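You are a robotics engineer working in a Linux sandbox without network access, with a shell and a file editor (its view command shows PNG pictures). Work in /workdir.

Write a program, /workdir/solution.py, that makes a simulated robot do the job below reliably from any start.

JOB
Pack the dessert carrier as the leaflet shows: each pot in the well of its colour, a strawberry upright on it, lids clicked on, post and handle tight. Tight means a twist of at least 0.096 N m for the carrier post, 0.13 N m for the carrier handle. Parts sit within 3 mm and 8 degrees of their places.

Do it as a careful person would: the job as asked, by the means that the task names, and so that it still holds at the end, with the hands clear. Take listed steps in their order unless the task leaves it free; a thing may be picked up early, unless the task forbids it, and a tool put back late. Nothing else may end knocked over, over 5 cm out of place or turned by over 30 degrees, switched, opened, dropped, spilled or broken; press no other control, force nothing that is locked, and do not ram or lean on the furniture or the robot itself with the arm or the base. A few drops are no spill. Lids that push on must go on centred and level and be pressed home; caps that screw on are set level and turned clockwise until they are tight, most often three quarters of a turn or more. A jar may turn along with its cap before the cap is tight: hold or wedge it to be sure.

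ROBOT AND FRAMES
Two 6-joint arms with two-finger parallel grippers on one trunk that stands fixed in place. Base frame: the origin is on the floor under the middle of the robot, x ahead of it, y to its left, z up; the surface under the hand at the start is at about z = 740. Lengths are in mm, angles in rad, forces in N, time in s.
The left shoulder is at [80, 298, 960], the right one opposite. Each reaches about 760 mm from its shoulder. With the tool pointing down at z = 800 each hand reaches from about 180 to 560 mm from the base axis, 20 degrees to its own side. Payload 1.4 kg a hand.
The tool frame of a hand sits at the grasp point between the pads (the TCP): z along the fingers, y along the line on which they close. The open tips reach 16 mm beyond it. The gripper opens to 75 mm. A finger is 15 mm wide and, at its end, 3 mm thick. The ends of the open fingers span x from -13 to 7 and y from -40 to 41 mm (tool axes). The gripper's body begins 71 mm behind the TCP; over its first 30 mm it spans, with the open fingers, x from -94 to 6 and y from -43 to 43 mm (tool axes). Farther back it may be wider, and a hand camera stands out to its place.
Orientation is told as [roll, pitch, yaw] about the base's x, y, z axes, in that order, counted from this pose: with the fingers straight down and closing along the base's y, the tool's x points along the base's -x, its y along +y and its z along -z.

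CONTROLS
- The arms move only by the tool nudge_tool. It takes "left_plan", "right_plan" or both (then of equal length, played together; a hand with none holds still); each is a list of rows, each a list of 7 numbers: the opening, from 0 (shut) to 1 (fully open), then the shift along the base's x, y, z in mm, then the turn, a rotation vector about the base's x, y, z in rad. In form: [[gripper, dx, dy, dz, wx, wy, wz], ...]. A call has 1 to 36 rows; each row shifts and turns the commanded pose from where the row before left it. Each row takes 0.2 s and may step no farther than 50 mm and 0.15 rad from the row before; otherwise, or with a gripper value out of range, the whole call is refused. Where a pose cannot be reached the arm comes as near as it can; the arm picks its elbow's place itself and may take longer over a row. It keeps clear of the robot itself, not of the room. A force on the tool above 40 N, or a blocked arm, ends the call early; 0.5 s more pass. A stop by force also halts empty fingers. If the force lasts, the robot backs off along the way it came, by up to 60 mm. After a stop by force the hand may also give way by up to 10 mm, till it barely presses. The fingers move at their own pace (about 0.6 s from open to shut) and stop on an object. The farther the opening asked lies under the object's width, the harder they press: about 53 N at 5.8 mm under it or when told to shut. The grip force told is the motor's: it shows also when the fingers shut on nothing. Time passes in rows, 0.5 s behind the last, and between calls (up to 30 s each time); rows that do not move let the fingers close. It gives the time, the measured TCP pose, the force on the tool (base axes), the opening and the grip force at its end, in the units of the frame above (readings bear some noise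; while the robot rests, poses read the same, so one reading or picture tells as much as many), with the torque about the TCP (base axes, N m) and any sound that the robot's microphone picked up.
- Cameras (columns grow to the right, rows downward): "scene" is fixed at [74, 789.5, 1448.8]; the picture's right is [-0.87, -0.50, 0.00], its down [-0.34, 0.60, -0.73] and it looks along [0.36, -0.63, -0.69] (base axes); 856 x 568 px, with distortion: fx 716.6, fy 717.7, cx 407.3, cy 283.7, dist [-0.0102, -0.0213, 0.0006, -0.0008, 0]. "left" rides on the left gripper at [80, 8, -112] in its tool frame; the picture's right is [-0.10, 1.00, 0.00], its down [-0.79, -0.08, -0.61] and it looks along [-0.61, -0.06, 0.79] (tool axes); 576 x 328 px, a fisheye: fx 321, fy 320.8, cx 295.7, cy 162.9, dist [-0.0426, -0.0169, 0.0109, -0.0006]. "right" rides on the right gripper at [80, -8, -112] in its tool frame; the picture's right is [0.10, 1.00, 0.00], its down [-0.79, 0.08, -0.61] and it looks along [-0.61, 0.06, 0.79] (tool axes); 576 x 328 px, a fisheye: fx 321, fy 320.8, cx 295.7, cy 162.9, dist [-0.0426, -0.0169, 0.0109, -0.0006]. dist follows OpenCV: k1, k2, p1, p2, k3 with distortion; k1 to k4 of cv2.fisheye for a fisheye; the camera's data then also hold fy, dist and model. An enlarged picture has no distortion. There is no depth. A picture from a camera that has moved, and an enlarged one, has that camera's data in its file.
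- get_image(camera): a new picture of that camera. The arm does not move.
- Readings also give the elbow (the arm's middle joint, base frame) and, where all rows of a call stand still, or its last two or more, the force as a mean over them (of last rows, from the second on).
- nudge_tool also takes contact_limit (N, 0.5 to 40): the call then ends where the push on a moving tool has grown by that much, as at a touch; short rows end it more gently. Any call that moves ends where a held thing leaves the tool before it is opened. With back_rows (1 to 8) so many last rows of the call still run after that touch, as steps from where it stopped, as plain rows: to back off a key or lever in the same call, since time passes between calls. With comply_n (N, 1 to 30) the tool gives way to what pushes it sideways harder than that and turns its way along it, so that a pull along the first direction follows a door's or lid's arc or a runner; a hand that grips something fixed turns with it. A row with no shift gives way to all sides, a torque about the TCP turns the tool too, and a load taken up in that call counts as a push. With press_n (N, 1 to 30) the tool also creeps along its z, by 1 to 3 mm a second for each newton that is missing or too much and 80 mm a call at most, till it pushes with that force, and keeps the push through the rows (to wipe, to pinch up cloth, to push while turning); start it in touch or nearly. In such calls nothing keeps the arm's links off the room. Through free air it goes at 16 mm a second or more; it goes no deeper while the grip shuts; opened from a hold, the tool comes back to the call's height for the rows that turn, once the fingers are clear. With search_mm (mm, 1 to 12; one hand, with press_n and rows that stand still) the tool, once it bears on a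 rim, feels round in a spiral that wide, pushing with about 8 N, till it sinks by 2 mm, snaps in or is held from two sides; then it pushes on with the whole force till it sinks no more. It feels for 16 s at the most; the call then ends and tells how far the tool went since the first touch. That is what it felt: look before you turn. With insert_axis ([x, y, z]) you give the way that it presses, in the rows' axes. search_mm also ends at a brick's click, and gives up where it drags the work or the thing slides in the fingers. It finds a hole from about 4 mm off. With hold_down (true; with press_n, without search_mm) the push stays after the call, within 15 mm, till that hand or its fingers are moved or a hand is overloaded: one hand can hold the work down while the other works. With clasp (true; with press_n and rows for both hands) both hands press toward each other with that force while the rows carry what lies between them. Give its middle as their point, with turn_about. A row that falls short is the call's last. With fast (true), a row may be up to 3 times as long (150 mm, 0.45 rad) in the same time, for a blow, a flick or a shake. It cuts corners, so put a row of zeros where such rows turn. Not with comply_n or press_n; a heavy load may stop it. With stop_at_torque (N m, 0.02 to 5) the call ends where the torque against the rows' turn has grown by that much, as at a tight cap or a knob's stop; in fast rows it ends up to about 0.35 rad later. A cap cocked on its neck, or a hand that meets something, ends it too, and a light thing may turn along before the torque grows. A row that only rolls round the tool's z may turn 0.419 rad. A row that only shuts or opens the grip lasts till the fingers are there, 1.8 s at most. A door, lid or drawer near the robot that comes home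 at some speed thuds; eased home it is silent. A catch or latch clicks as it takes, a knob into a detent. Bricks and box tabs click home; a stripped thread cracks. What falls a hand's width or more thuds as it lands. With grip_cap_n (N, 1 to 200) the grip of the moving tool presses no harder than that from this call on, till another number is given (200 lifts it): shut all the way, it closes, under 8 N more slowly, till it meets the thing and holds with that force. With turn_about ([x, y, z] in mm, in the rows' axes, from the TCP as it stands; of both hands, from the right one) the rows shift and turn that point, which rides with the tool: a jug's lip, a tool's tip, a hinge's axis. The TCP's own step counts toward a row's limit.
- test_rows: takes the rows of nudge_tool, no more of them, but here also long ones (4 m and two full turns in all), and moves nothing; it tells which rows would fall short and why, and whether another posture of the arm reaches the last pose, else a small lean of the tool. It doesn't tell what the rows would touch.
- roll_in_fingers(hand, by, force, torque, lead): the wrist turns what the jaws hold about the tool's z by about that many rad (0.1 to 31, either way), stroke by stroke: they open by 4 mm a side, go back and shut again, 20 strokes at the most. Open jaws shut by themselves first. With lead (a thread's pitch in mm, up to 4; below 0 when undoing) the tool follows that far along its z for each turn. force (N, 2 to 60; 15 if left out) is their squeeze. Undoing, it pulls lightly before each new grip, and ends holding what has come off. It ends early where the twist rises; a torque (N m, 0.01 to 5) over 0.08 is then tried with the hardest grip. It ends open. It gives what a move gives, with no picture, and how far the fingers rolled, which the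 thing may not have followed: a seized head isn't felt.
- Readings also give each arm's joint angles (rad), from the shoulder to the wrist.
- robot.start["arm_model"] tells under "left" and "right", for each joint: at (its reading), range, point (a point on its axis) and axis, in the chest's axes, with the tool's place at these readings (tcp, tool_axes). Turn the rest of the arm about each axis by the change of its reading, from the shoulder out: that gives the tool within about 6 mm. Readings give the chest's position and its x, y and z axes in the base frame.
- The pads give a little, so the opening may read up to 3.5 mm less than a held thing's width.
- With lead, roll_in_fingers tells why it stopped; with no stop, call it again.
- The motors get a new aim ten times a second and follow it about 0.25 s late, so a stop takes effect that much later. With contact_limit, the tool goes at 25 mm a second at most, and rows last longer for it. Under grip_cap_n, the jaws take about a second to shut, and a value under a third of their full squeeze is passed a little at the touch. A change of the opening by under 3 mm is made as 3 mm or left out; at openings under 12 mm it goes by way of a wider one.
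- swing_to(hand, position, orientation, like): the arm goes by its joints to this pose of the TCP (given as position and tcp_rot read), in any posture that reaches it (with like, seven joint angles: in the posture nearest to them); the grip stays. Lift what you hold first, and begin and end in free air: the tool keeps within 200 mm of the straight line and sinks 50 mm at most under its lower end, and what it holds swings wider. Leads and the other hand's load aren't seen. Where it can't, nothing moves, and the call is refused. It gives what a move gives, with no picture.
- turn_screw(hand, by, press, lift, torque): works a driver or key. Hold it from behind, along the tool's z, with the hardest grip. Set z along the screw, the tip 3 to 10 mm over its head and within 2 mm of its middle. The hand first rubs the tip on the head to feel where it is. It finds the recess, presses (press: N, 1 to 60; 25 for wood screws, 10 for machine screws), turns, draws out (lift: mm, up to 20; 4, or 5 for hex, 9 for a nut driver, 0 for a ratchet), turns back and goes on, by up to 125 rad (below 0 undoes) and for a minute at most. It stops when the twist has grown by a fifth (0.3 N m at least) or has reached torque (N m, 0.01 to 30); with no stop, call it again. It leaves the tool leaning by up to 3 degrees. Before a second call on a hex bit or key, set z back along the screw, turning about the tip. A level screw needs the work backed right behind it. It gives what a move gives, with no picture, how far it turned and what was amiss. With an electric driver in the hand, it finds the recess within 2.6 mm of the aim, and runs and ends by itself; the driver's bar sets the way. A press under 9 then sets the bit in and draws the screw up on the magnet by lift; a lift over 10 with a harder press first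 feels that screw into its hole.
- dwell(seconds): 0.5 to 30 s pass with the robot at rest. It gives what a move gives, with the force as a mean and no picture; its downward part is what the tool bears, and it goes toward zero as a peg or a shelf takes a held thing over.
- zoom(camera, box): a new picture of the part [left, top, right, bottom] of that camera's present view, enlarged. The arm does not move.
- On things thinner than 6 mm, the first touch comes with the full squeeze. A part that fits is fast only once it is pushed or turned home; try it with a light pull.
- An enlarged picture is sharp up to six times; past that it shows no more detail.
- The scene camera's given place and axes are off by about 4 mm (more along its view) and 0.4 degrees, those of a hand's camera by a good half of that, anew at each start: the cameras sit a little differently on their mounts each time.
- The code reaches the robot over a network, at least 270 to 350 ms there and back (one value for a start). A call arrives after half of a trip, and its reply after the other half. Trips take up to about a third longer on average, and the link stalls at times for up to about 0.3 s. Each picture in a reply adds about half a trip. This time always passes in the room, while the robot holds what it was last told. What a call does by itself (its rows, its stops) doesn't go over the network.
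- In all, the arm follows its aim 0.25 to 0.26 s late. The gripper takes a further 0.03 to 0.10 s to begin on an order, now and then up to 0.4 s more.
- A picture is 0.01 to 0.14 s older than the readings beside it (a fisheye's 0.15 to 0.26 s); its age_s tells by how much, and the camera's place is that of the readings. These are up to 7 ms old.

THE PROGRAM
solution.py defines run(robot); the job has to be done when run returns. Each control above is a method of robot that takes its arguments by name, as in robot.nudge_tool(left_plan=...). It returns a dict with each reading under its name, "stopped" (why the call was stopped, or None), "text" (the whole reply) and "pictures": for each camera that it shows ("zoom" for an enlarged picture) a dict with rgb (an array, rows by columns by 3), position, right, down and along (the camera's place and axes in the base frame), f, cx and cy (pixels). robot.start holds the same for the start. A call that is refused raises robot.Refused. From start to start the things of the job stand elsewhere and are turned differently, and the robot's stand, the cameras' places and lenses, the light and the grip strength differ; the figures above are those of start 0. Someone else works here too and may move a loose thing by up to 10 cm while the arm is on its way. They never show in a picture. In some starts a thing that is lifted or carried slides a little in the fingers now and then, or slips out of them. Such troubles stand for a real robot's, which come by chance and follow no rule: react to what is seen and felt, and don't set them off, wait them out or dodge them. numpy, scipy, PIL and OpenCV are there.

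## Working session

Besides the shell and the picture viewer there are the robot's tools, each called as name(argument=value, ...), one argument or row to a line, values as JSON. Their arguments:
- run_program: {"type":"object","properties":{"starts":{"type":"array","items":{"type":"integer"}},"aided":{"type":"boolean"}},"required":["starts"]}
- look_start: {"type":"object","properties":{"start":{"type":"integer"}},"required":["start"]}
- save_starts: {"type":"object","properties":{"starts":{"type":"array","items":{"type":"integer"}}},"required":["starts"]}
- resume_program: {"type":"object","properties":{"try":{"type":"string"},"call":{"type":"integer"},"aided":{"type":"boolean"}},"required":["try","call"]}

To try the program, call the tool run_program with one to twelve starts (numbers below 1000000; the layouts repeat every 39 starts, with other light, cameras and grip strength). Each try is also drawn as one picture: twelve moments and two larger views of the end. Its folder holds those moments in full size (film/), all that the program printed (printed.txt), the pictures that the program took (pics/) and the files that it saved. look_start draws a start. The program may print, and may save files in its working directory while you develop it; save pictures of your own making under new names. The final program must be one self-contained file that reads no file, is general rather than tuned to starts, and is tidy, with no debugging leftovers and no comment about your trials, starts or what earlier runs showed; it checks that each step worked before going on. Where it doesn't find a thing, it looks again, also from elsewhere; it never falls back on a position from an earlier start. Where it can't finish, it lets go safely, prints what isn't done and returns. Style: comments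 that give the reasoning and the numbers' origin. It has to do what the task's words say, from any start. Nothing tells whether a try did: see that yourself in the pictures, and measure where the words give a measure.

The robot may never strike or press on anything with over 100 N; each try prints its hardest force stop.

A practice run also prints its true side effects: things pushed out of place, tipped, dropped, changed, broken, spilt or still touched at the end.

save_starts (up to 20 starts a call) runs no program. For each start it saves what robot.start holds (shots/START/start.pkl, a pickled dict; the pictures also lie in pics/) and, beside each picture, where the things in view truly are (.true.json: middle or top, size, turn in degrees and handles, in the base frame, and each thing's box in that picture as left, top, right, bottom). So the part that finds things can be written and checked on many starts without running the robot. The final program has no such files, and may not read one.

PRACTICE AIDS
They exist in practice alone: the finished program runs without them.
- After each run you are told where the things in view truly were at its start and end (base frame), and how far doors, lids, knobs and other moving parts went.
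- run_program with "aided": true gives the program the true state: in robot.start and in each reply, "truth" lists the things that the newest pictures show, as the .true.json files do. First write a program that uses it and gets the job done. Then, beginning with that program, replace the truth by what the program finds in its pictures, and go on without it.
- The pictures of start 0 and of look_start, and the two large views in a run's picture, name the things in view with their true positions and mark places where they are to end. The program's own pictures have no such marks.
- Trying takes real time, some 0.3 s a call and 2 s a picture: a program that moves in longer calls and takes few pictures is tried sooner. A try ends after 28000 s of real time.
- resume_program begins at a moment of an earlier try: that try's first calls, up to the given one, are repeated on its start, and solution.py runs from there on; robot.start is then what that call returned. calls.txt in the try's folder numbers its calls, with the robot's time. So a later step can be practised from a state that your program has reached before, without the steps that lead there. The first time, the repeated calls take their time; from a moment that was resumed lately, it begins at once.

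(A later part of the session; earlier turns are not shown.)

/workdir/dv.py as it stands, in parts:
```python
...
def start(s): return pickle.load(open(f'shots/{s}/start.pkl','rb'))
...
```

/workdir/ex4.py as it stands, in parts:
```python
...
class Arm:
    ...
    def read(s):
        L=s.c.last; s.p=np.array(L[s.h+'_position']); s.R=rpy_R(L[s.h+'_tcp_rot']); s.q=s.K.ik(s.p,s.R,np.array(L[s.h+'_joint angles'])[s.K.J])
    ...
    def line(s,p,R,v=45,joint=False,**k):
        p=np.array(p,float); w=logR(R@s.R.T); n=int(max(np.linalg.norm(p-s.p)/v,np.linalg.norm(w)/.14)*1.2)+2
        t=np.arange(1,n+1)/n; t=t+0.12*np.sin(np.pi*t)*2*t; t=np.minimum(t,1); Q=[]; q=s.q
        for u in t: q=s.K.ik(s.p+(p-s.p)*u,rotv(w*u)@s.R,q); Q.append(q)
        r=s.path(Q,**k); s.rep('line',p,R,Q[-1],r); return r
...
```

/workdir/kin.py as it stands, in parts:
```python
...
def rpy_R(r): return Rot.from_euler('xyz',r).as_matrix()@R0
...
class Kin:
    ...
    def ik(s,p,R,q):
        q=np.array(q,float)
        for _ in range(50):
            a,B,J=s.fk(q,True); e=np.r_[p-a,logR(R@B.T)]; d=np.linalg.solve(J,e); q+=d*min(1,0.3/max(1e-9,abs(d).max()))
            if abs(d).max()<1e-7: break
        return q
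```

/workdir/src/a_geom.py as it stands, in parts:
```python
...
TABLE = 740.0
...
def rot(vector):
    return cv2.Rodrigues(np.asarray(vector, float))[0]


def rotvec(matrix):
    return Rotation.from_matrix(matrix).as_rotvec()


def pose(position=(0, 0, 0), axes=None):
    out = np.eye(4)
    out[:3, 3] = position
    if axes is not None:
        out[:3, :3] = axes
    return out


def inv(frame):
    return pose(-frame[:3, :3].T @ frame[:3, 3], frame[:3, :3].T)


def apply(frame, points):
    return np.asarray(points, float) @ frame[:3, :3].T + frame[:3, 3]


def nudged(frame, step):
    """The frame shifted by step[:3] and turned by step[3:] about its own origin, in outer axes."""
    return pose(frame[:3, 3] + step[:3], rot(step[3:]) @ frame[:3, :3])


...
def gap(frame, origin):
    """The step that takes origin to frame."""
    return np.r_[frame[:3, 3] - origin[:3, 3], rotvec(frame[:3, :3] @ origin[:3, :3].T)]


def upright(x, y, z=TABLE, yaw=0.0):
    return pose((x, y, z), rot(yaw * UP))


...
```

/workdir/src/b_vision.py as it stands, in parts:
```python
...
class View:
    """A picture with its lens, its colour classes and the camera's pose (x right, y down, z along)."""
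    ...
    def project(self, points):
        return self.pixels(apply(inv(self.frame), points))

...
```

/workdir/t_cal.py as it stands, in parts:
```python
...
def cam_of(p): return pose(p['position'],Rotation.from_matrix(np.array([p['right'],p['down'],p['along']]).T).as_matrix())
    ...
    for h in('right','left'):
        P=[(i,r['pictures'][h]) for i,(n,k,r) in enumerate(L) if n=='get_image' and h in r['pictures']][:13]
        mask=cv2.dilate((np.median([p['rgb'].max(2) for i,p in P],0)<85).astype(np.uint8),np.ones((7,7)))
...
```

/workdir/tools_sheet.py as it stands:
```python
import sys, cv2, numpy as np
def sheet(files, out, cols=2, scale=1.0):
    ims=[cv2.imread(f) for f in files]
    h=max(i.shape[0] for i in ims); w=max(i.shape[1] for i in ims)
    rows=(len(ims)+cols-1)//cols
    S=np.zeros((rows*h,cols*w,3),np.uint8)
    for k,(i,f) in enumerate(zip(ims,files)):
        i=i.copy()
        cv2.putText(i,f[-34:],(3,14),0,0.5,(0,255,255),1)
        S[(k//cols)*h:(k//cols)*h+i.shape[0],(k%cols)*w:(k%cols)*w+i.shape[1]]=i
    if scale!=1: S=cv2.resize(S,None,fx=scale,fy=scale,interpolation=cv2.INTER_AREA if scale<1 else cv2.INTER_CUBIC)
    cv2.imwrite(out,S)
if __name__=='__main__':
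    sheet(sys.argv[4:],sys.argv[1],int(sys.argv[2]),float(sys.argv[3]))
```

View /workdir/start0/pics/000_scene.png

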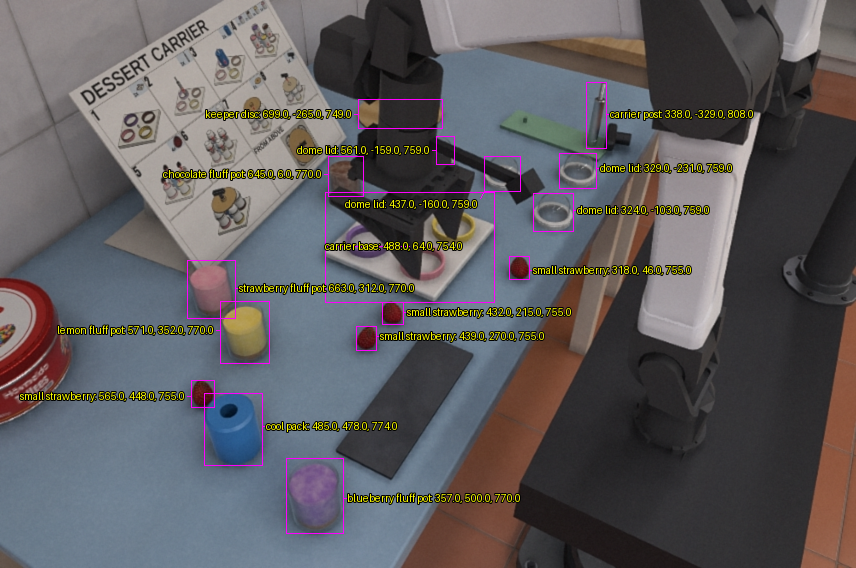

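```bash
cd /workdir && python3 -c "
import pickle,numpy as np
np.set_printoptions(linewidth=200,suppress=True,precision=3)
s=pickle.load(open('shots/0/start.pkl','rb'))
print(s.keys())
import json
print(json.dumps(s['arm_model'])[:2500])
print({k:(v if k!='rgb' else v.shape) for k,v in s['pictures']['right'].items()})
"; ls runs runs/006_start0 runs/006_start0/pics
```

```text
dict_keys(['stopped', 'text', 't', 'left_position', 'left_tcp_rot', 'left_force', 'left_torque', 'left_width', 'left_gripper_force', 'left_joint angles', 'left_elbow', 'right_position', 'right_tcp_rot', 'right_force', 'right_torque', 'right_width', 'right_gripper_force', 'right_joint angles', 'right_elbow', 'chest position', 'chest axes', 'pictures', 'arm_model'])
{"left": {"at": [0.07418, 0.21939, 0.0, 1.67185, 1.27165, 1.57499, 0.06964], "range": [[-2.58309, 3.01942], [-1.53589, 2.05949], [0.0, 0.0], [0.03491, 3.05433], [-1.53589, 1.53589], [0.03491, 3.10669], [-2.05949, 2.05949]], "point": [[60.0, 300.0, -40.9], [79.9, 298.5, 0.0], [79.9, 298.5, 0.0], [137.2, 294.2, 257.7], [388.0, 275.6, 237.4], [425.8, 272.8, 162.6], [385.7, 276.0, 128.2]], "axis": [[0.0, 0.0, -1.0], [0.0741, 0.9973, 0.0], [0.0, 0.0, 0.0], [0.0741, 0.9973, 0.0], [0.0741, 0.9973, 0.0], [0.997, -0.0741, -0.0214], [0.021, -0.0058, 0.9998]], "slides": [false, false, false, false, false, false, false], "tcp": [338.9, 276.9, -1.9], "tool_axes": [[-0.9998, 0.0045, 0.021], [0.0047, 1.0, 0.0057], [-0.021, 0.0058, -0.9998]]}, "right": {"at": [-0.35884, 0.122, 0.0, 1.8031, 1.22924, 1.58127, -0.34872], "range": [[-2.58309, 3.01942], [-1.53589, 2.05949], [0.0, 0.0], [0.03491, 3.05433], [-1.53589, 1.53589], [0.03491, 3.10669], [-2.05949, 2.05949]], "point": [[60.0, -300.0, -40.9], [78.7, -307.0, 0.0], [78.7, -307.0, 0.0], [108.8, -318.3, 262.0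], [343.4, -406.3, 233.3], [379.5, -419.9, 158.8], [342.0, -406.2, 124.0]], "axis": [[0.0, 0.0, 1.0], [0.3512, 0.9363, 0.0], [0.0, 0.0, 0.0], [0.3512, 0.9363, 0.0], [0.3512, 0.9363, 0.0], [-0.9362, 0.3512, 0.0127], [-0.0155, -0.0053, -0.9999]], "slides": [false, false, false, false, false, false, false], "tcp": [296.0, -406.4, -6.3], "tool_axes": [[-0.9998, 0.0101, 0.0155], [0.01, 0.9999, -0.0055], [-0.0155, -0.0053, -0.9999]]}}
{'position': array([ 217.3, -412.9, 1067.1]), 'right': array([-0.087,  0.996, -0.004]), 'down': array([0.797, 0.072, 0.6  ]), 'along': array([ 0.598,  0.049, -0.8  ]), 'f': 321.0, 'cx': 295.7, 'cy': 162.9, 'fy': 320.8, 'dist': array([-0.043, -0.017,  0.011, -0.001]), 'model': 'fisheye', 'age_s': 0.217, 'rgb': (328, 576, 3)}
runs:
002_start1
004_start0
005_start2
006_start0
006_start8
007_start25
007_start9
008_start10
008_start15
008_start2

runs/006_start0:
calls.txt
film
film.png
log.pkl
pics
printed.txt
solution.py

runs/006_start0/pics:
000_left.json
000_left.png
000_right.json
000_right.png
000_scene.json
000_scene.png
002_zoom.json
002_zoom.png
003_zoom.json
003_zoom.png
004_zoom.json
004_zoom.png
005_zoom.json
005_zoom.png
006_zoom.json
006_zoom.png
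008_zoom.json
008_zoom.png
009_zoom.json
009_zoom.png
010_zoom.json
010_zoom.png
011_zoom.json
011_zoom.png
```

```bash
cd /workdir && python3 tools_sheet.py v/a.png 3 0.62 runs/006_start8/pics/*zoom.png runs/006_start0/pics/*zoom.png | tail -1; ls runs/006_start8/pics/*zoom.png | wc -l
```

```text
8
```

View /workdir/v/a.png

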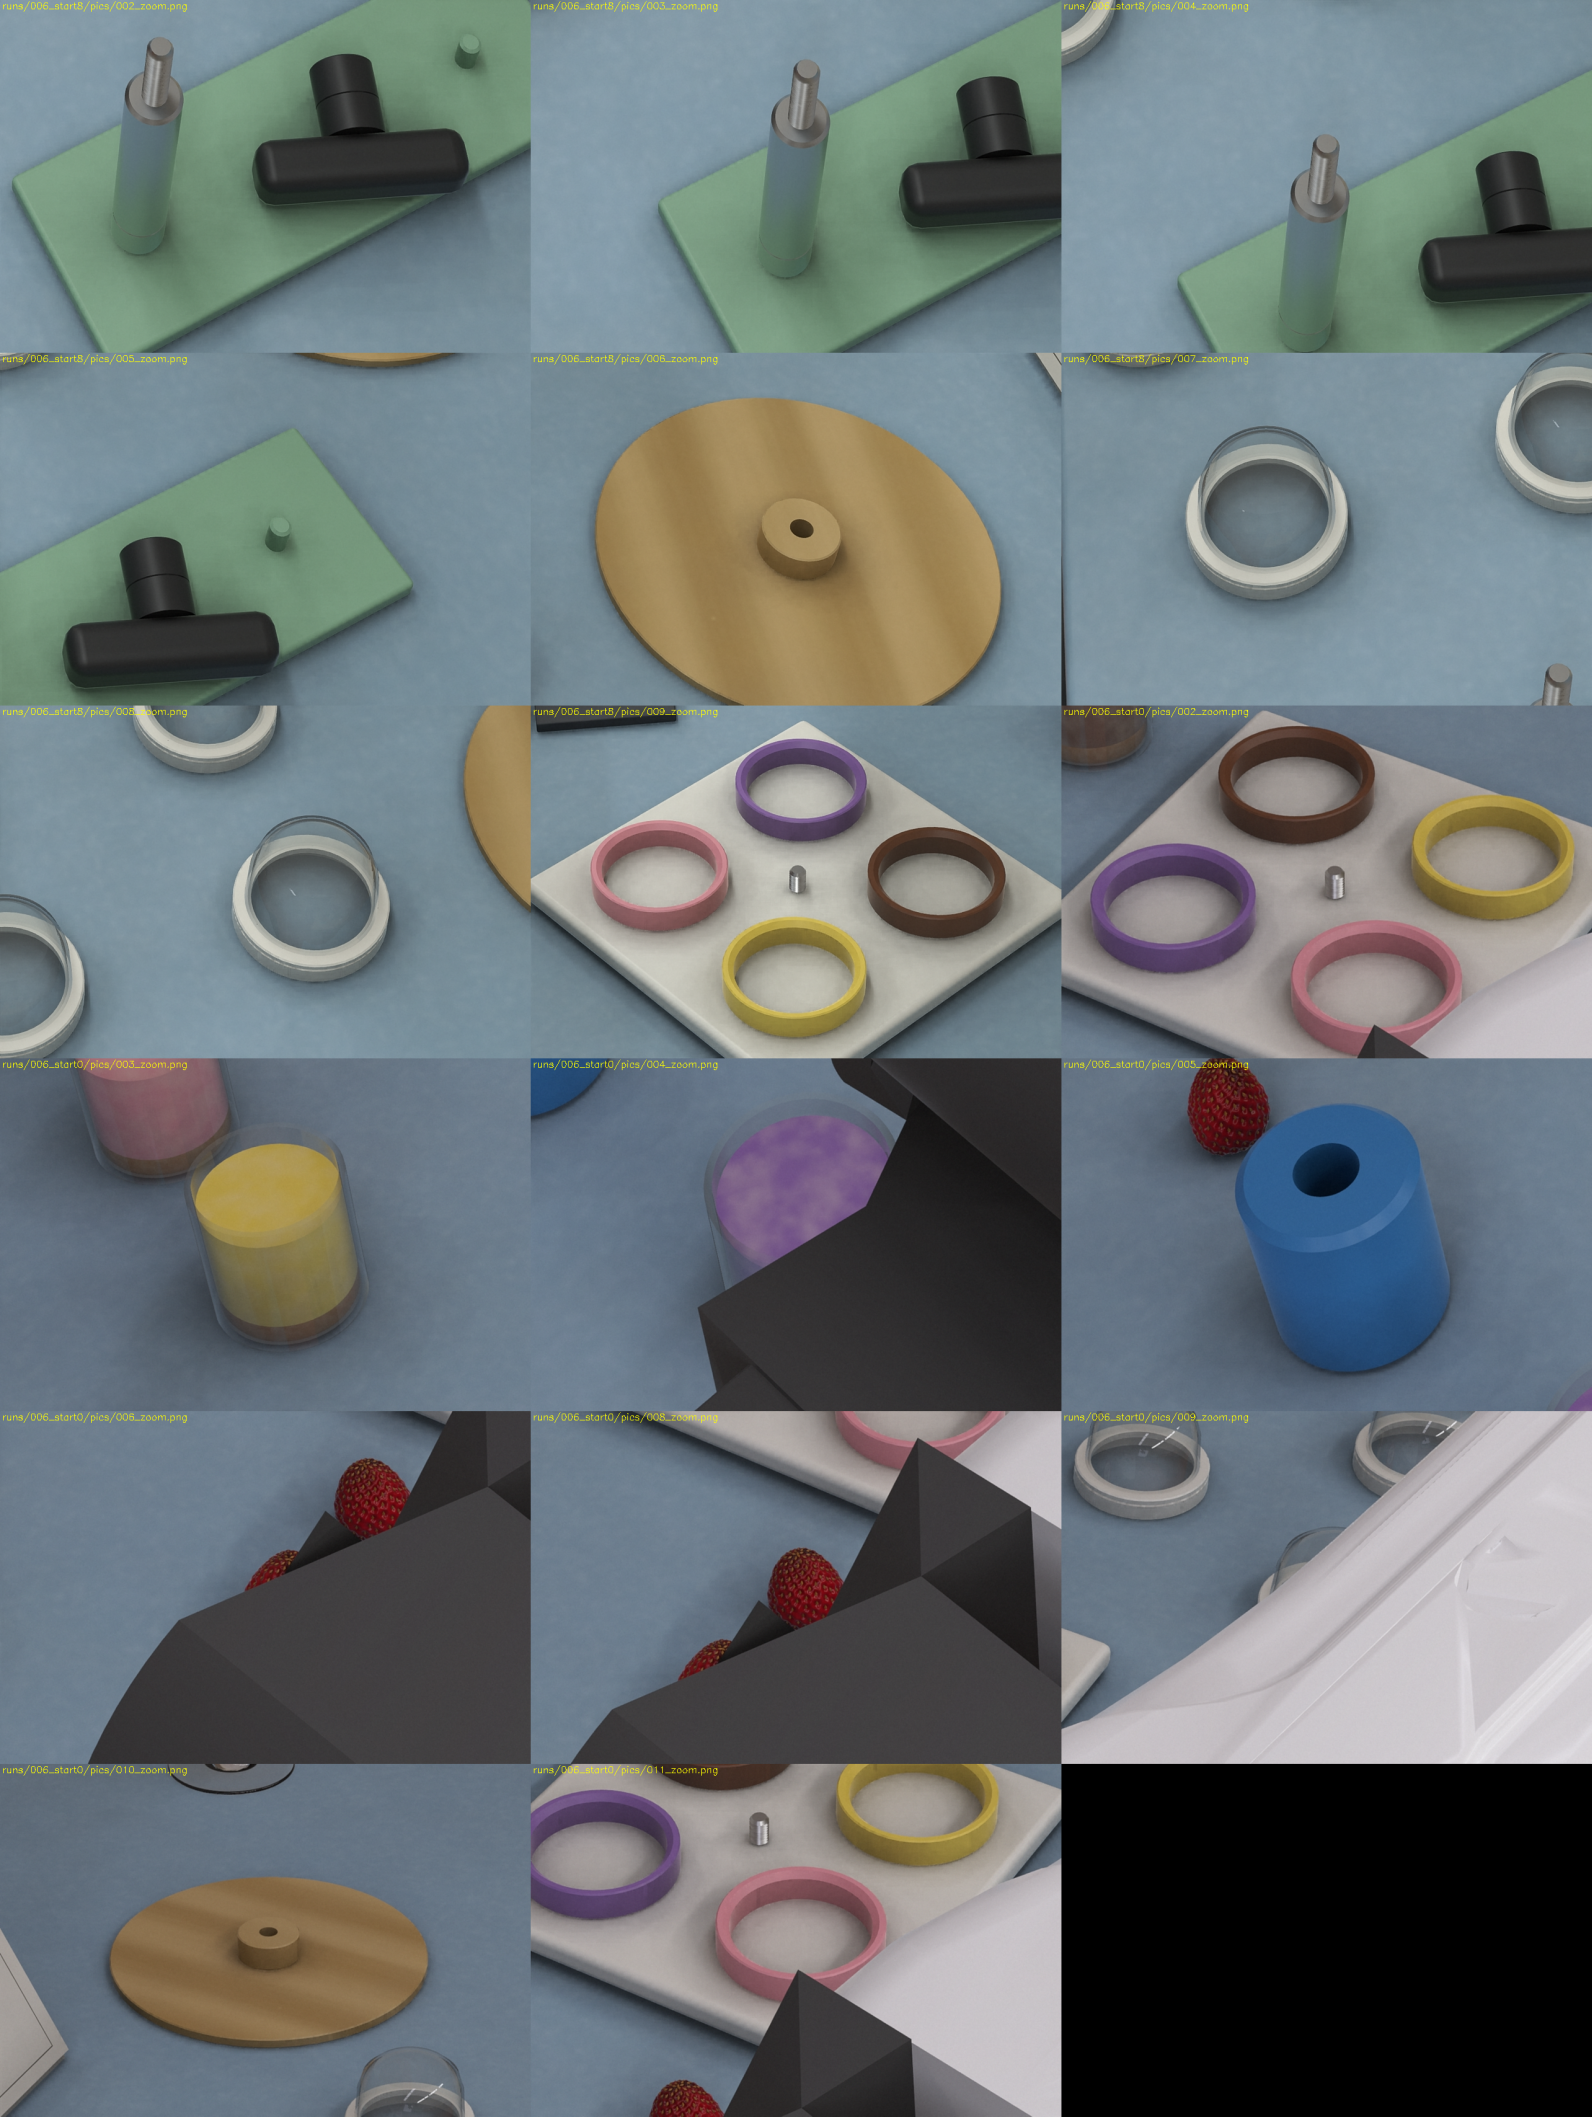

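```bash
cd /workdir && cat > t_fit.py <<'EOF'
exec(open('t_cal.py').read().split("if __name__")[0])
from kin import Kin,rpy_R
def chain(K,q):
    R=np.eye(3); t=np.zeros(3); A=[];P=[]
    for i in range(6):
        A.append(R@K.ax[i]); P.append(R@K.pt[i]+t)
        Q=rot(K.ax[i]*(q[i]-K.at[i])); t=t+R@(K.pt[i]-Q@K.pt[i]); R=R@Q
    return pose(R@K.p+t,R@K.R),np.array(A),np.array(P)
def grav(K,q):
    T,A,P=chain(K,q)
    M=[(1,(P[1]+P[2])/2,1.4),(2,(P[2]+P[3])/2,1.0),(3,P[3]*.4+P[4]*.6,.45),(4,P[5],.4),(5,apply(T,[-35,0,-110]),.75)]
    return np.array([sum(np.cross(p-P[j],[0,0,-9.81e-3*m])@A[j] for k,p,m in M if k>=j) for j in range(6)])
for s,b,yw in((9,(410,-34),-93),(25,(513,-26),-98)):
    st,out=pickle.load(open(f'v/ex3fit{s}.pkl','rb')); B=upright(*b,TABLE,np.radians(yw))
    for h in('right','left'):
        K=Kin(st,h); D=[]
        for hh,p,r,Tcb,cov,seen,fr in out:
            if hh!=h: continue
            T=pose(r[h+'_position'],rpy_R(r[h+'_tcp_rot'])); q=K.ik(T[:3,3],T[:3,:3],np.array(r[h+'_joint angles'])[K.J])
            D.append((q,inv(T)@fr,Tcb,cov,grav(K,q),T))
        M=D[0][1]
        print(s,h,'mount',M[:3,3],np.std([d[1][:3,3] for d in D],0),'grav',np.mean([d[4] for d in D],0),np.std([d[4] for d in D],0))
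        for name,sp in (('off+mount',[.04]*6+[1e-9]*6+[2.5]*3+[.005]*3+[1e-9]*6+[.5,.5,.1,.008]+[1e-9]),('off+flex+mount',[.04]*6+[.01]*6+[2.5]*3+[.005]*3+[1e-9]*6+[.5,.5,.1,.008]+[1e-9]),('+scale',[.04]*6+[.01]*6+[2.5]*3+[.005]*3+[1e-9]*6+[.5,.5,.1,.008]+[.02]),('+root',[.04]*6+[.01]*6+[2.5]*3+[.005]*3+[3]*3+[.01]*3+[.5,.5,.1,.008]+[.02])):
            sp=np.array(sp)
            def res(x,raw=False):
                x=x*sp; Bb=nudged(B,np.r_[x[24:27],0,0,x[27]]); R=[]
                for q,M,Tcb,cov,g,T in D:
                    C=nudged(pose((60,300 if h=='left' else -300,920)),x[18:24])@pose((-60,-300 if h=='left' else 300,-920))@chain(K,q+x[:6]+x[6:12]*g)[0]@nudged(M,x[12:18])
                    Tc=Tcb.copy(); Tc[:3,3]*=1+x[28]
                    e=gap(C@Tc,Bb); R.append(e if raw else np.linalg.solve(np.linalg.cholesky(cov+np.diag([1,1,.7,.004,.004,.004])**2),e))
                return np.array(R) if raw else np.r_[np.ravel(R),x/sp]
            o=least_squares(res,np.zeros(len(sp))); x=o.x*sp; e=res(o.x,True)
            print('  ',name,round(o.cost,1),'rms',np.sqrt((e**2).mean(0))*[1,1,1,57.3,57.3,57.3],'off',x[:6]*1e3,'flex',x[6:12]*1e3,'mount',x[12:18]*[1,1,1,57.3,57.3,57.3],'k',round(x[28],4))
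EOF
python3 t_fit.py
```

```text
9 right mount [  79.01   -7.56 -111.55] [0.55 0.36 0.32] grav [ 0.    9.34  5.27  0.1  -0.01  0.  ] [0.   1.88 0.13 0.12 0.06 0.  ]
   off+mount 36.7 rms [0.71 0.94 1.24 0.29 0.39 0.16] off [  6.02  -4.87  17.24 -32.81  13.57  14.2 ] flex [ 0.  0. -0.  0. -0. -0.] mount [ 2.9   1.21 -1.52 -0.01 -0.41 -0.02] k 0.0
   off+flex+mount 22.1 rms [0.73 0.86 0.7  0.29 0.27 0.16] off [  7.18 -36.41  17.91 -42.5   15.15  15.86] flex [ 0.    1.98  3.24  7.05  0.18 -0.03] mount [ 2.02  1.01 -1.33 -0.07 -0.27 -0.02] k 0.0
   +scale 21.4 rms [0.62 0.87 0.66 0.29 0.28 0.16] off [  7.3  -35.43  12.34 -42.47  15.01  15.88] flex [-0.    1.95  4.22  6.41 -0.28 -0.03] mount [ 1.6   0.96 -0.31 -0.07 -0.27 -0.02] k -0.0042
   +root 15.1 rms [0.5  0.84 0.52 0.15 0.18 0.16] off [  2.29 -17.15   5.18 -38.69  10.04  13.38] flex [ 0.    1.31  3.6   6.67  2.22 -0.03] mount [ 1.18  0.79 -0.16 -0.14 -0.19 -0.01] k -0.0046
9 left mount [  79.32    7.36 -113.05] [0.44 0.33 0.14] grav [0.   9.19 5.38 0.22 0.02 0.  ] [0.   1.51 0.2  0.19 0.08 0.  ]
   off+mount 64.4 rms [1.16 1.48 1.03 0.48 0.55 0.19] off [-41.76   9.32  13.45  25.27 -35.05 104.88] flex [-0.  0.  0.  0.  0.  0.] mount [ 1.66  0.69 -5.03  0.07 -0.33 -0.11] k 0.0
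   off+flex+mount 52.8 rms [1.09 1.26 0.85 0.44 0.47 0.19] off [-41.03  -8.68 -11.51  31.29 -34.78 103.93] flex [ 0.    1.41  3.53 13.46 16.82  0.08] mount [ 1.43  0.36 -1.73 -0.07 -0.32 -0.1 ] k 0.0
   +scale 52.6 rms [1.12 1.22 0.84 0.44 0.45 0.2 ] off [-40.74  -9.04 -10.18  31.22 -34.59 104.15] flex [-0.    1.41  3.35 13.01 17.35  0.08] mount [ 1.67  0.46 -2.34 -0.06 -0.32 -0.1 ] k 0.0022
   +root 29.6 rms [0.95 1.09 0.59 0.17 0.21 0.18] off [-29.95   4.55  -4.8   30.52 -42.22 101.1 ] flex [ 0.    0.68  2.53 10.16 10.4   0.05] mount [ 0.38  0.49 -1.99 -0.02 -0.2  -0.1 ] k -0.0025
25 right mount [  79.17   -6.87 -112.2 ] [0.35 0.86 0.32] grav [ 0.    9.37  5.34  0.19 -0.04 -0.  ] [0.   1.76 0.13 0.17 0.04 0.  ]
   off+mount 172.6 rms [4.37 3.02 3.45 0.24 0.4  0.2 ] off [ 16.69 -40.32  60.38 -89.92   6.02 -10.89] flex [0. 0. 0. 0. 0. 0.] mount [ 3.41  2.27 -5.86 -0.2  -0.56 -0.07] k 0.0
   off+flex+mount 112.9 rms [4.14 2.28 2.37 0.62 0.43 0.21] off [  16.91 -102.51   56.62  -95.94    5.25   -1.65] flex [-0.    4.13  5.29 -7.96 37.13 -0.06] mount [ 1.25  1.27 -4.52 -0.29 -0.23 -0.03] k 0.0
   +scale 63.6 rms [1.89 1.56 1.01 0.42 0.5  0.2 ] off [ 19.34 -82.46  60.34 -94.07   6.12  -0.25] flex [-0.    3.4   2.26  2.29 18.68 -0.03] mount [-1.34  0.51  3.24 -0.26 -0.3  -0.01] k -0.0314
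   +root 35.1 rms [1.56 1.21 0.79 0.24 0.21 0.17] off [ 14.21 -29.98  -0.93 -66.69   2.39  -3.46] flex [ 0.    1.71  2.05 -1.21  7.62 -0.  ] mount [-0.55  0.46 -0.11 -0.26 -0.26 -0.01] k -0.0149
25 left mount [  80.09    7.42 -113.69] [0.29 0.37 0.15] grav [ 0.    9.63  5.44  0.27 -0.02 -0.  ] [0.   1.74 0.22 0.22 0.06 0.  ]
   off+mount 41.6 rms [1.29 1.38 0.7  0.34 0.24 0.15] off [-15.44  13.42   1.83  27.95   5.41   2.49] flex [-0. -0. -0.  0.  0. -0.] mount [-1.13 -0.4  -5.1  -0.34  0.04  0.01] k 0.0
   off+flex+mount 30.9 rms [1.1  1.17 0.74 0.24 0.21 0.14] off [-14.35  42.22  -2.61  44.09   5.78   4.2 ] flex [ 0.   -1.48 -4.49 10.52 -7.52 -0.  ] mount [ 0.25  0.32 -3.14 -0.24 -0.18 -0.01] k 0.0
   +scale 29.9 rms [1.13 1.12 0.81 0.25 0.19 0.14] off [-14.16  37.38   1.62  44.24   6.34   3.86] flex [-0.   -1.36 -4.61  8.99 -4.45 -0.  ] mount [ 0.67  0.55 -4.43 -0.2  -0.17 -0.02] k 0.006
   +root 19.7 rms [0.91 0.9  0.69 0.13 0.17 0.13] off [-10.85  19.43  18.39  35.21   2.16   4.22] flex [ 0.   -0.36 -3.01  6.65  2.21  0.02] mount [ 0.16  0.62 -2.81 -0.18 -0.2  -0.02] k -0.0021
```

```bash
cd /workdir && cat > t_fing.py <<'EOF'
exec(open('t_cal.py').read().split("if __name__")[0])
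from kin import Kin,rpy_R
import dv
ims=[]
for s in range(0,39,4):
    st=dv.start(s)
    for h in('right','left'):
        p=st['pictures'][h]; M=inv(pose(st[h+'_position'],rpy_R(st[h+'_tcp_rot'])))@cam_of(p)
        print(s,h,M[:3,3],rotvec(M[:3,:3])*57.3,p['f'],p['cx'],p['cy'],p['rgb'].shape)
        if h=='right':
            v=View(p,M); im=cv2.resize(p['rgb'][...,::-1].copy(),None,fx=1.5,fy=1.5,interpolation=cv2.INTER_CUBIC)
            im=(255*(im/255.)**.6).astype(np.uint8)
            for P in itertools.product((7,-13,0),(37.5,-37.5),(16,0)):
                cv2.circle(im,tuple(int(t) for t in((v.project(np.array(P))+.5)*1.5-.5)*16),24,(0,0,255),-1,cv2.LINE_AA,4)
            ims.append(im[150:])
cv2.imwrite('v/a.png',np.vstack([np.hstack(ims[i:i+2]) for i in(0,2,4)]))
EOF
python3 t_fing.py
```

```text
0 right [  80.24   -7.64 -111.99] [-30.56 -27.8   81.12] 321.0 295.7 162.9 (328, 576, 3)
0 left [  79.13    7.38 -113.03] [-28.47 -31.36  91.77] 321.0 295.7 162.9 (328, 576, 3)
4 right [  80.56   -8.08 -111.87] [-30.66 -27.71  81.15] 321.0 295.7 162.9 (328, 576, 3)
4 left [  79.02    7.29 -113.48] [-28.48 -31.24  91.86] 321.0 295.7 162.9 (328, 576, 3)
8 right [  79.73   -8.42 -112.11] [-30.64 -27.75  81.1 ] 321.0 295.7 162.9 (328, 576, 3)
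8 left [  79.08    8.2  -113.09] [-28.47 -31.44  91.74] 321.0 295.7 162.9 (328, 576, 3)
12 right [  79.75   -8.44 -112.04] [-30.55 -27.72  81.05] 321.0 295.7 162.9 (328, 576, 3)
12 left [  79.43    8.14 -112.91] [-28.49 -31.4   91.71] 321.0 295.7 162.9 (328, 576, 3)
16 right [  79.82   -8.6  -112.02] [-30.57 -27.8   81.04] 321.0 295.7 162.9 (328, 576, 3)
16 left [  79.13    8.11 -112.95] [-28.47 -31.33  91.76] 321.0 295.7 162.9 (328, 576, 3)
20 right [  78.66   -7.28 -111.86] [-30.66 -27.76  81.  ] 321.0 295.7 162.9 (328, 576, 3)
20 left [  80.17    7.67 -113.22] [-28.57 -31.4   91.72] 321.0 295.7 162.9 (328, 576, 3)
24 right [  79.27   -8.79 -111.85] [-30.58 -27.65  81.11] 321.0 295.7 162.9 (328, 576, 3)
24 left [  79.47    8.37 -113.03] [-28.48 -31.38  91.77] 321.0 295.7 162.9 (328, 576, 3)
28 right [  80.23   -6.67 -111.96] [-30.56 -27.69  81.16] 321.0 295.7 162.9 (328, 576, 3)
28 left [  79.37    7.21 -113.58] [-28.37 -31.29  91.86] 321.0 295.7 162.9 (328, 576, 3)
32 right [  78.94   -7.29 -112.04] [-30.56 -27.68  81.14] 321.0 295.7 162.9 (328, 576, 3)
32 left [  79.89    7.58 -113.19] [-28.44 -31.36  91.8 ] 321.0 295.7 162.9 (328, 576, 3)
36 right [  79.89   -7.17 -112.  ] [-30.59 -27.91  81.13] 321.0 295.7 162.9 (328, 576, 3)
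36 left [  79.27    7.41 -112.72] [-28.48 -31.53  91.83] 321.0 295.7 162.9 (328, 576, 3)
```

View /workdir/v/a.png

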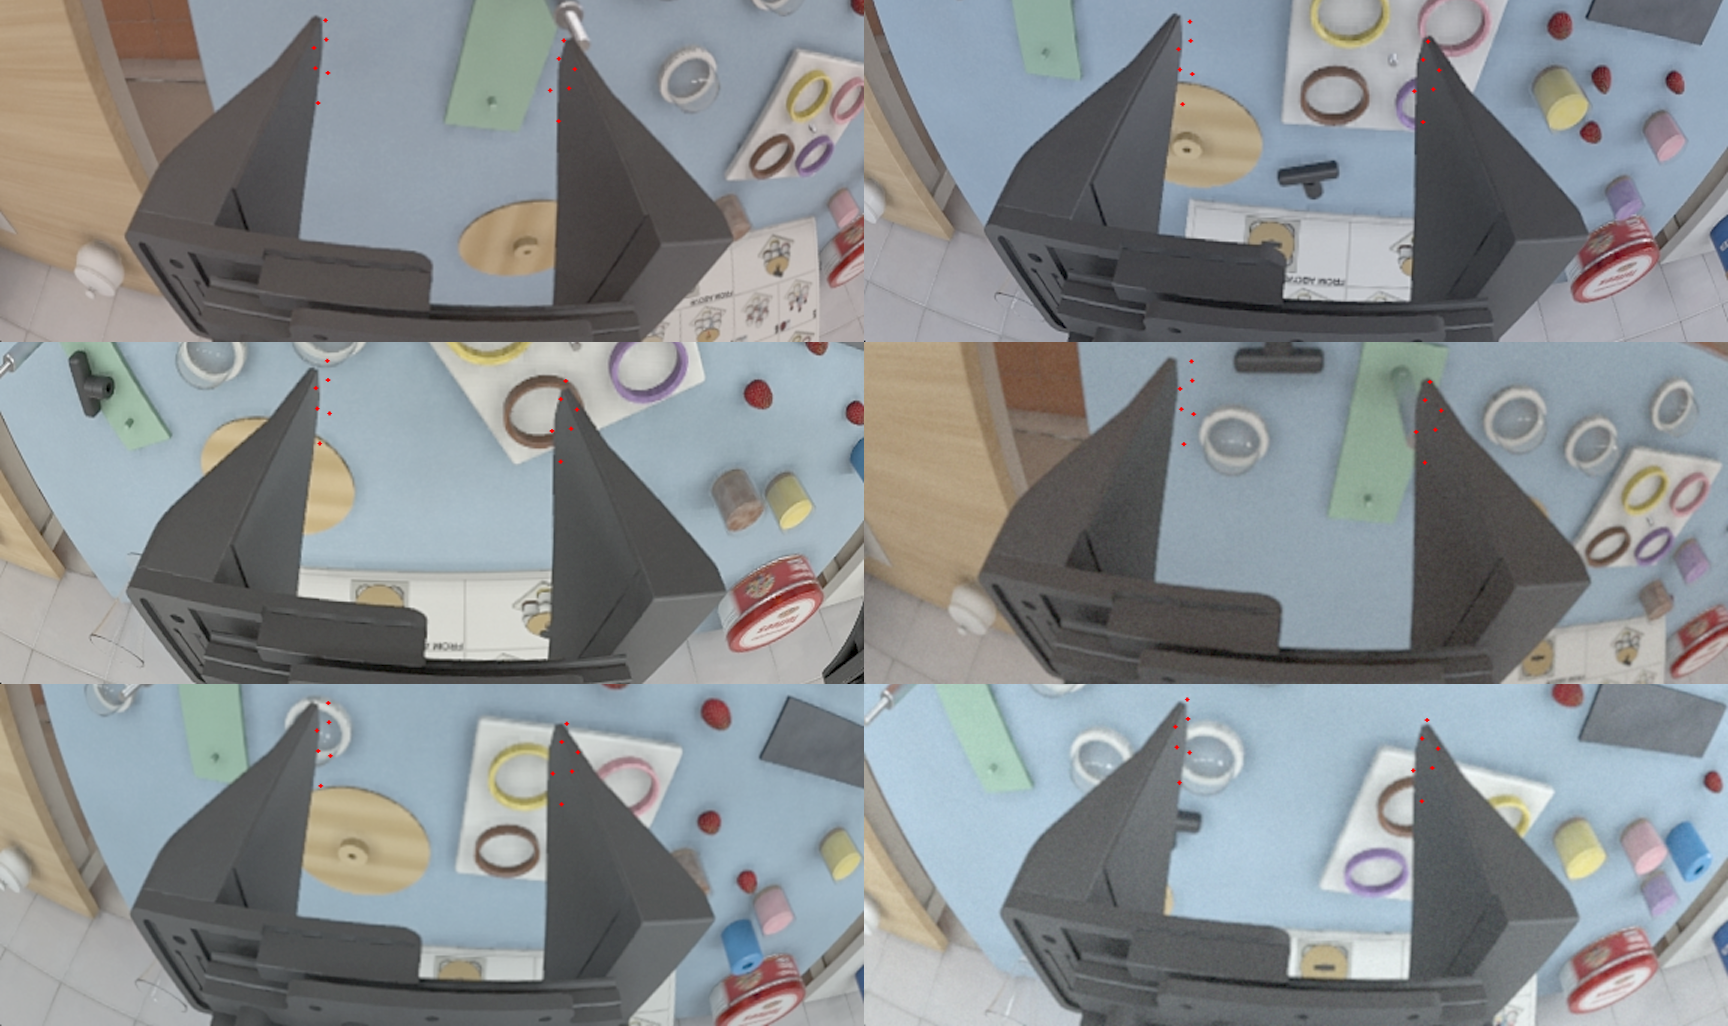

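```bash
cd /workdir && cat > t_fing2.py <<'EOF'
exec(open('t_cal.py').read().split("if __name__")[0])
ims=[]
L=pickle.load(open('runs/007_start25/log.pkl','rb')); w=75; P=[]
for n,k,r in L:
    w=r.get('right_width',w)
    if n=='get_image' and 'right' in r['pictures']: P.append((w,r['pictures']['right']))
print([p[0] for p in P])
for w,p in(P[2],P[13],P[15]):
    im=cv2.resize(p['rgb'][...,::-1].copy(),None,fx=3,fy=3,interpolation=cv2.INTER_CUBIC); im=(255*(im/255.)**.6).astype(np.uint8)
    for u in range(0,576,25): cv2.line(im,(u*3+1,0),(u*3+1,2000),(0,200,255) if u%100==0 else(200,200,120),1); cv2.putText(im,str(u),(u*3+3,345),0,.45,(0,0,255),1)
    for u in range(0,328,25): cv2.line(im,(0,u*3+1),(2000,u*3+1),(0,200,255) if u%100==0 else(200,200,120),1); cv2.putText(im,str(u),(3,u*3),0,.45,(0,0,255),1)
    ims.append(im[330:])
cv2.imwrite('v/a.png',np.vstack(ims))
EOF
python3 t_fing2.py
```

```text
[75.1, 75.1, 75.1, 75.1, 75.1, 75.1, 75.1, 75.1, 75.1, 75.1, 75.1, 75.1, 75.1, 33.3, 33.3, 7.0, 29.9]
```

View /workdir/v/a.png

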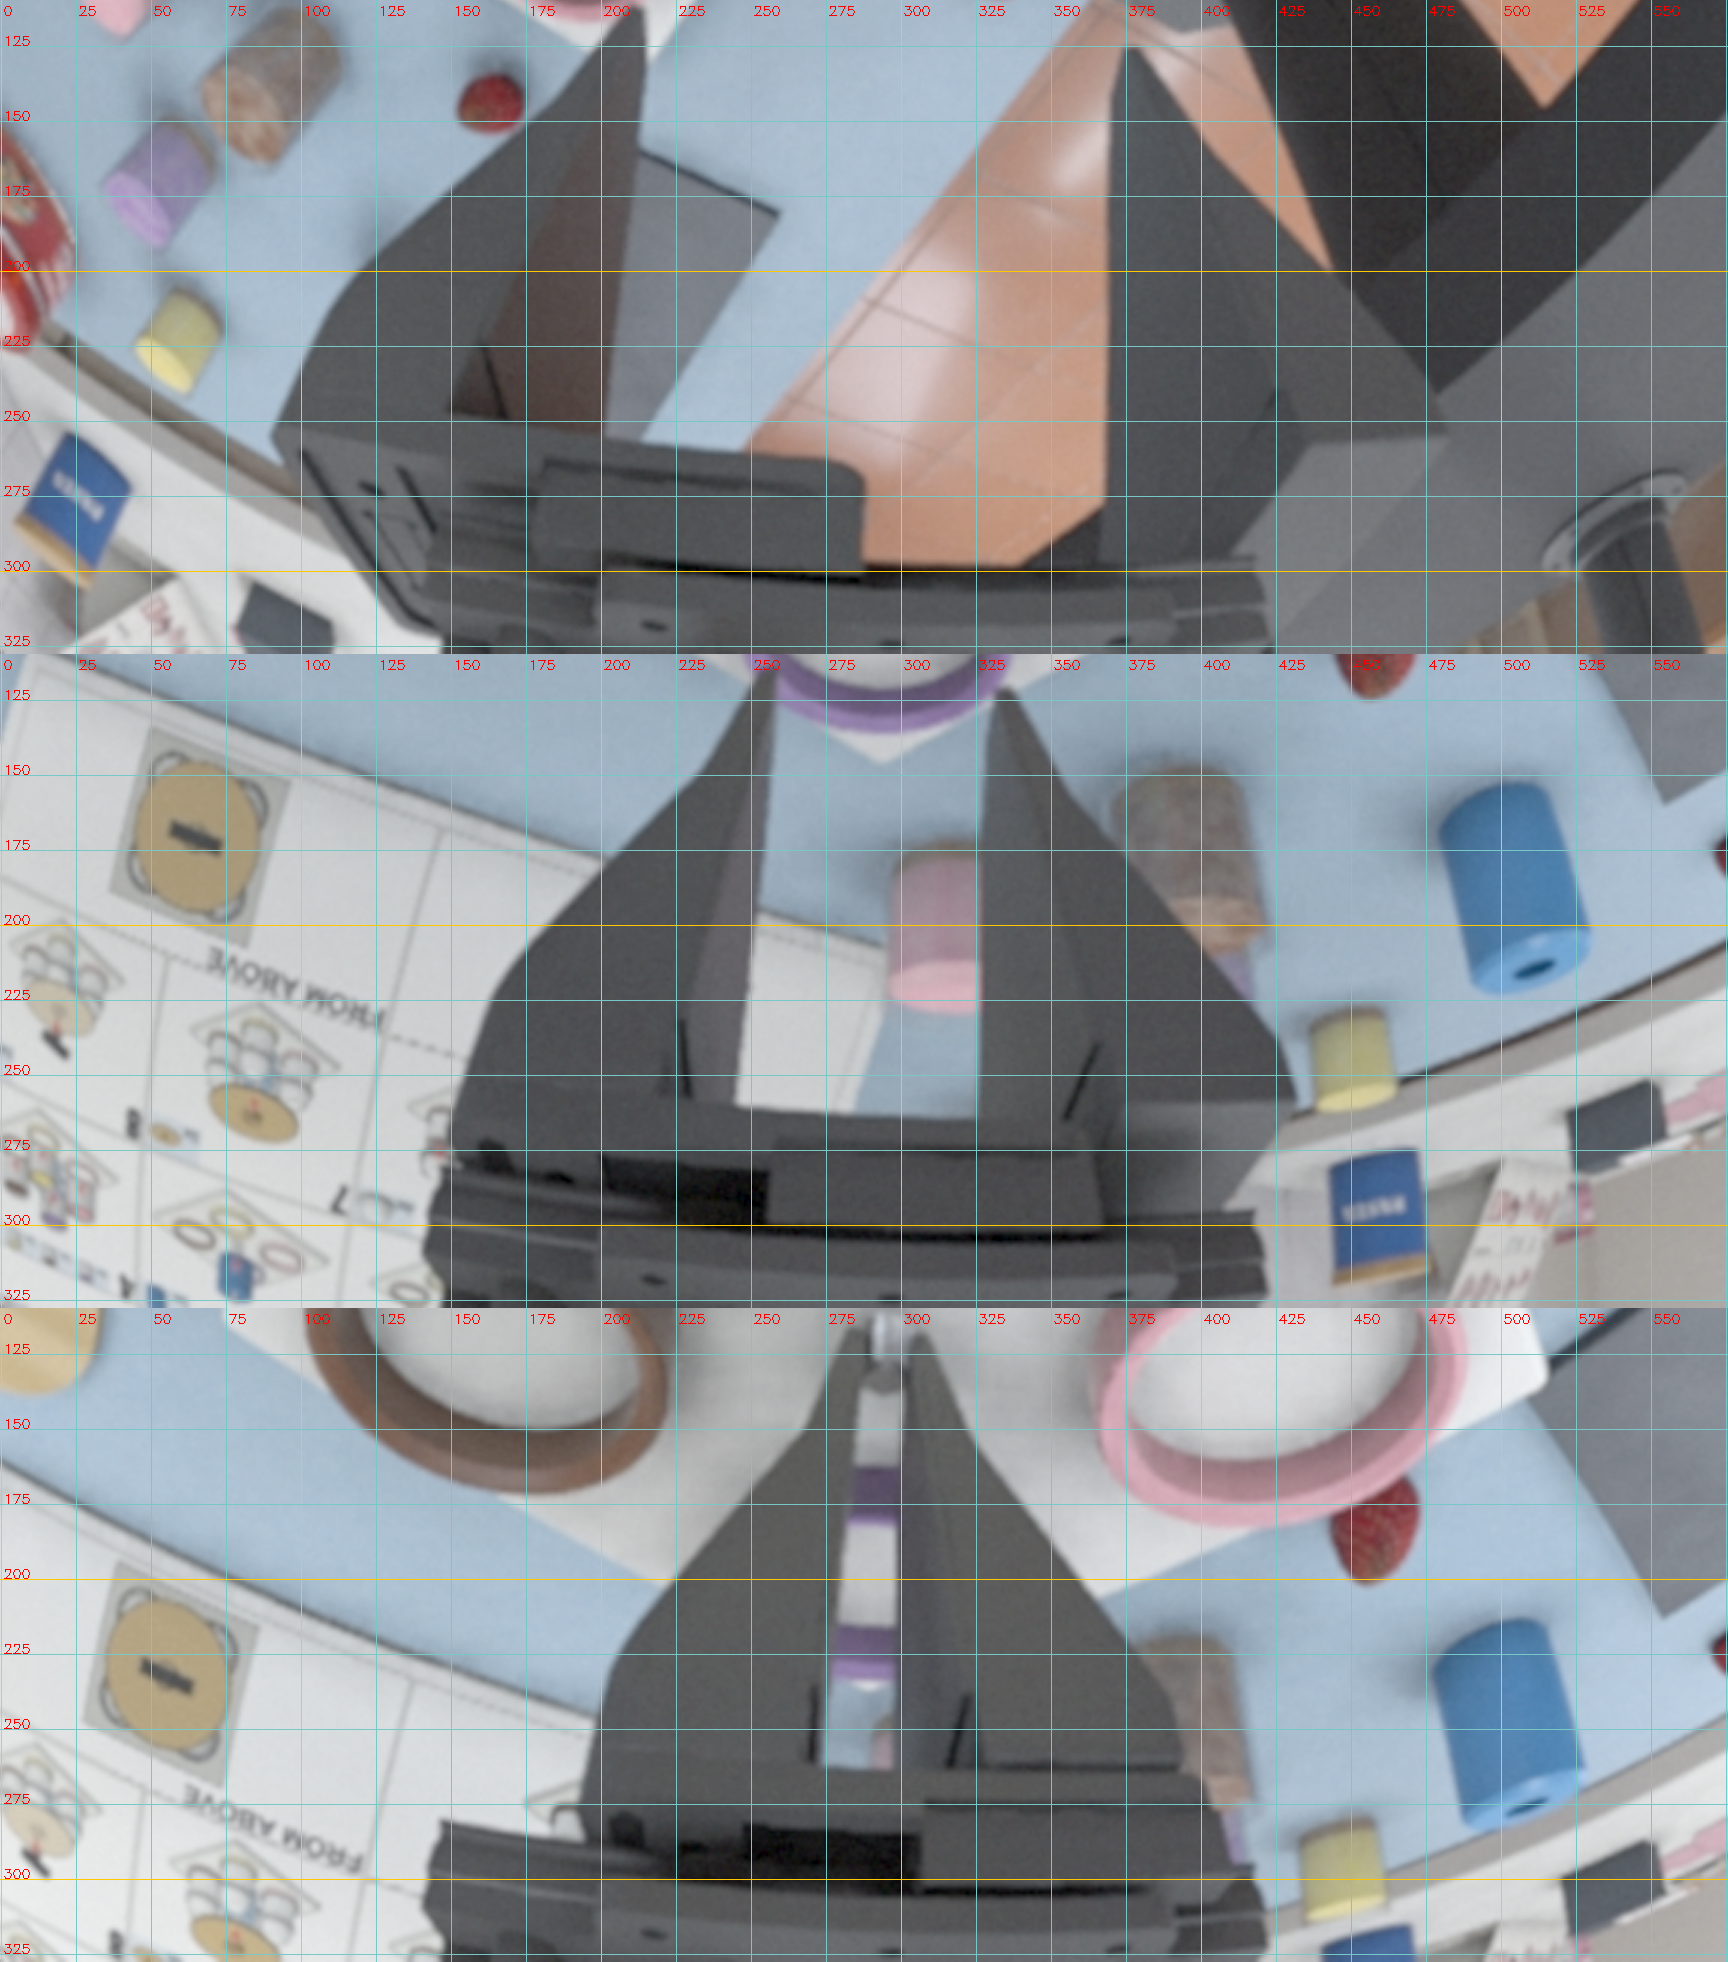

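```bash
cd /workdir && cat > t_fing3.py <<'EOF'
exec(open('t_cal.py').read().split("if __name__")[0])
from kin import rpy_R
L=pickle.load(open('runs/007_start25/log.pkl','rb')); st=L[0][2]; h='right'
p=st['pictures'][h]; M=inv(pose(st[h+'_position'],rpy_R(st[h+'_tcp_rot'])))@cam_of(p); v=View(p,M)
W=[75,33.3,7]
for n,s,uv in(('tip',-1,[(210,112),(255,116),None]),('k1',-1,[(185,143),(232,150),(268,150)]),('k2',-1,[(120,198),(172,210),(213,213)]),('k3',-1,[(108,217),(162,228),(203,231)]),('corner',-1,[(90,255),(150,265),(196,265)]),('slot',-1,[(161,224),(227,231),(271,235)]),('rack',-1,[(287,267),(366,268),(407,267)]),
  ('tip',1,[(377,125),(334,121),(306,118)]),('k1',1,[(400,157),(355,157),(323,152)]),('k2',1,[(470,232),(422,235),(386,235)]),('corner',1,[(482,255),(432,259),(394,263)]),('slot',1,[(426,240),(366,239),(322,238)]),('incorner',1,[(435,257),(372,259),(328,262)])):
    f=lambda X:np.concatenate([v.project(X+[0,s*w/2,0])-u for w,u in zip(W,uv) if u]); o=least_squares(f,[-20,0,-30]); print(n,s,o.x,o.fun)
for u in[(147,282),(140,310),(418,296),(423,315),(200,300),(390,305),(201,255),(368,277),(215,135),(370,143)]:
    for z in(-71,): o=least_squares(lambda X:v.project(np.r_[X,z])-u,[0,0]); print(u,o.x,z,end=' | ')
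    o=least_squares(lambda X:v.project(np.r_[X[0],37.5*np.sign(u[0]-290)+(0 if u[0]<290 else 0),X[1]])-u,[-30,-30]); print(o.x)
EOF
python3 t_fing3.py
```

```text
tip -1 [ 7.46 -1.84 13.14] [-0.03  0.58  0.04 -0.57]
k1 -1 [ 5.02 -7.82 -9.58] [-0.85  1.45  1.93 -1.95 -1.11  0.53]
k2 -1 [  4.91 -22.74 -44.5 ] [-1.    2.9   1.49 -1.98 -0.64 -0.76]
k3 -1 [  4.01 -24.5  -52.02] [-0.41  0.9   0.72 -1.44 -0.36  0.57]
corner -1 [  6.16 -23.43 -67.53] [ 0.88 -4.21  0.59 -1.61 -0.9   5.4 ]
slot -1 [  5.78  -3.7  -52.36] [ 0.16 -0.4  -0.26  0.29  0.13  0.1 ]
rack -1 [  8.6   35.12 -64.88] [ 0.58 -0.92 -1.49  0.36  1.05  0.62]
tip 1 [ 6.71  1.09 15.69] [-0.08  0.19  0.16 -0.29 -0.09  0.1 ]
k1 1 [ 3.46  8.16 -5.56] [ 0.17  1.87 -0.6  -2.11  0.43  0.3 ]
k2 1 [  4.25  25.8  -48.67] [ 0.14  1.58 -0.19 -0.59  0.12 -0.83]
corner 1 [  5.61  25.67 -60.32] [ 0.17  1.46 -0.05  0.8   0.01 -2.04]
slot 1 [  6.9    4.21 -53.16] [ 0.26 -0.3  -0.58  0.39  0.33 -0.1 ]
incorner 1 [  6.45   5.43 -60.54] [-0.17  1.73  0.53  1.12 -0.22 -2.64]
(147, 282) [  1.02 -41.72] -71 | [ 10.57 -75.99]
(140, 310) [-22.31 -51.69] -71 | [ 10.01 -84.  ]
(418, 296) [ 1.96 36.3 ] -71 | [ -0.17 -69.87]
(423, 315) [-12.93  44.93] -71 | [  0.24 -76.83]
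(200, 300) [ -4.87 -26.6 ] -71 | [-51.93 -48.15]
(390, 305) [-2.84 28.93] -71 | [-22.35 -61.29]
(201, 255) [ 19.12 -22.86] -71 | [-36.76 -33.03]
(368, 277) [13.83 17.13] -71 | [-41.11 -36.68]
(215, 135) [ 51.82 -17.02] -71 | [-4.8  13.37]
(370, 143) [52.66  7.19] -71 | [-3.68 15.6 ]
```

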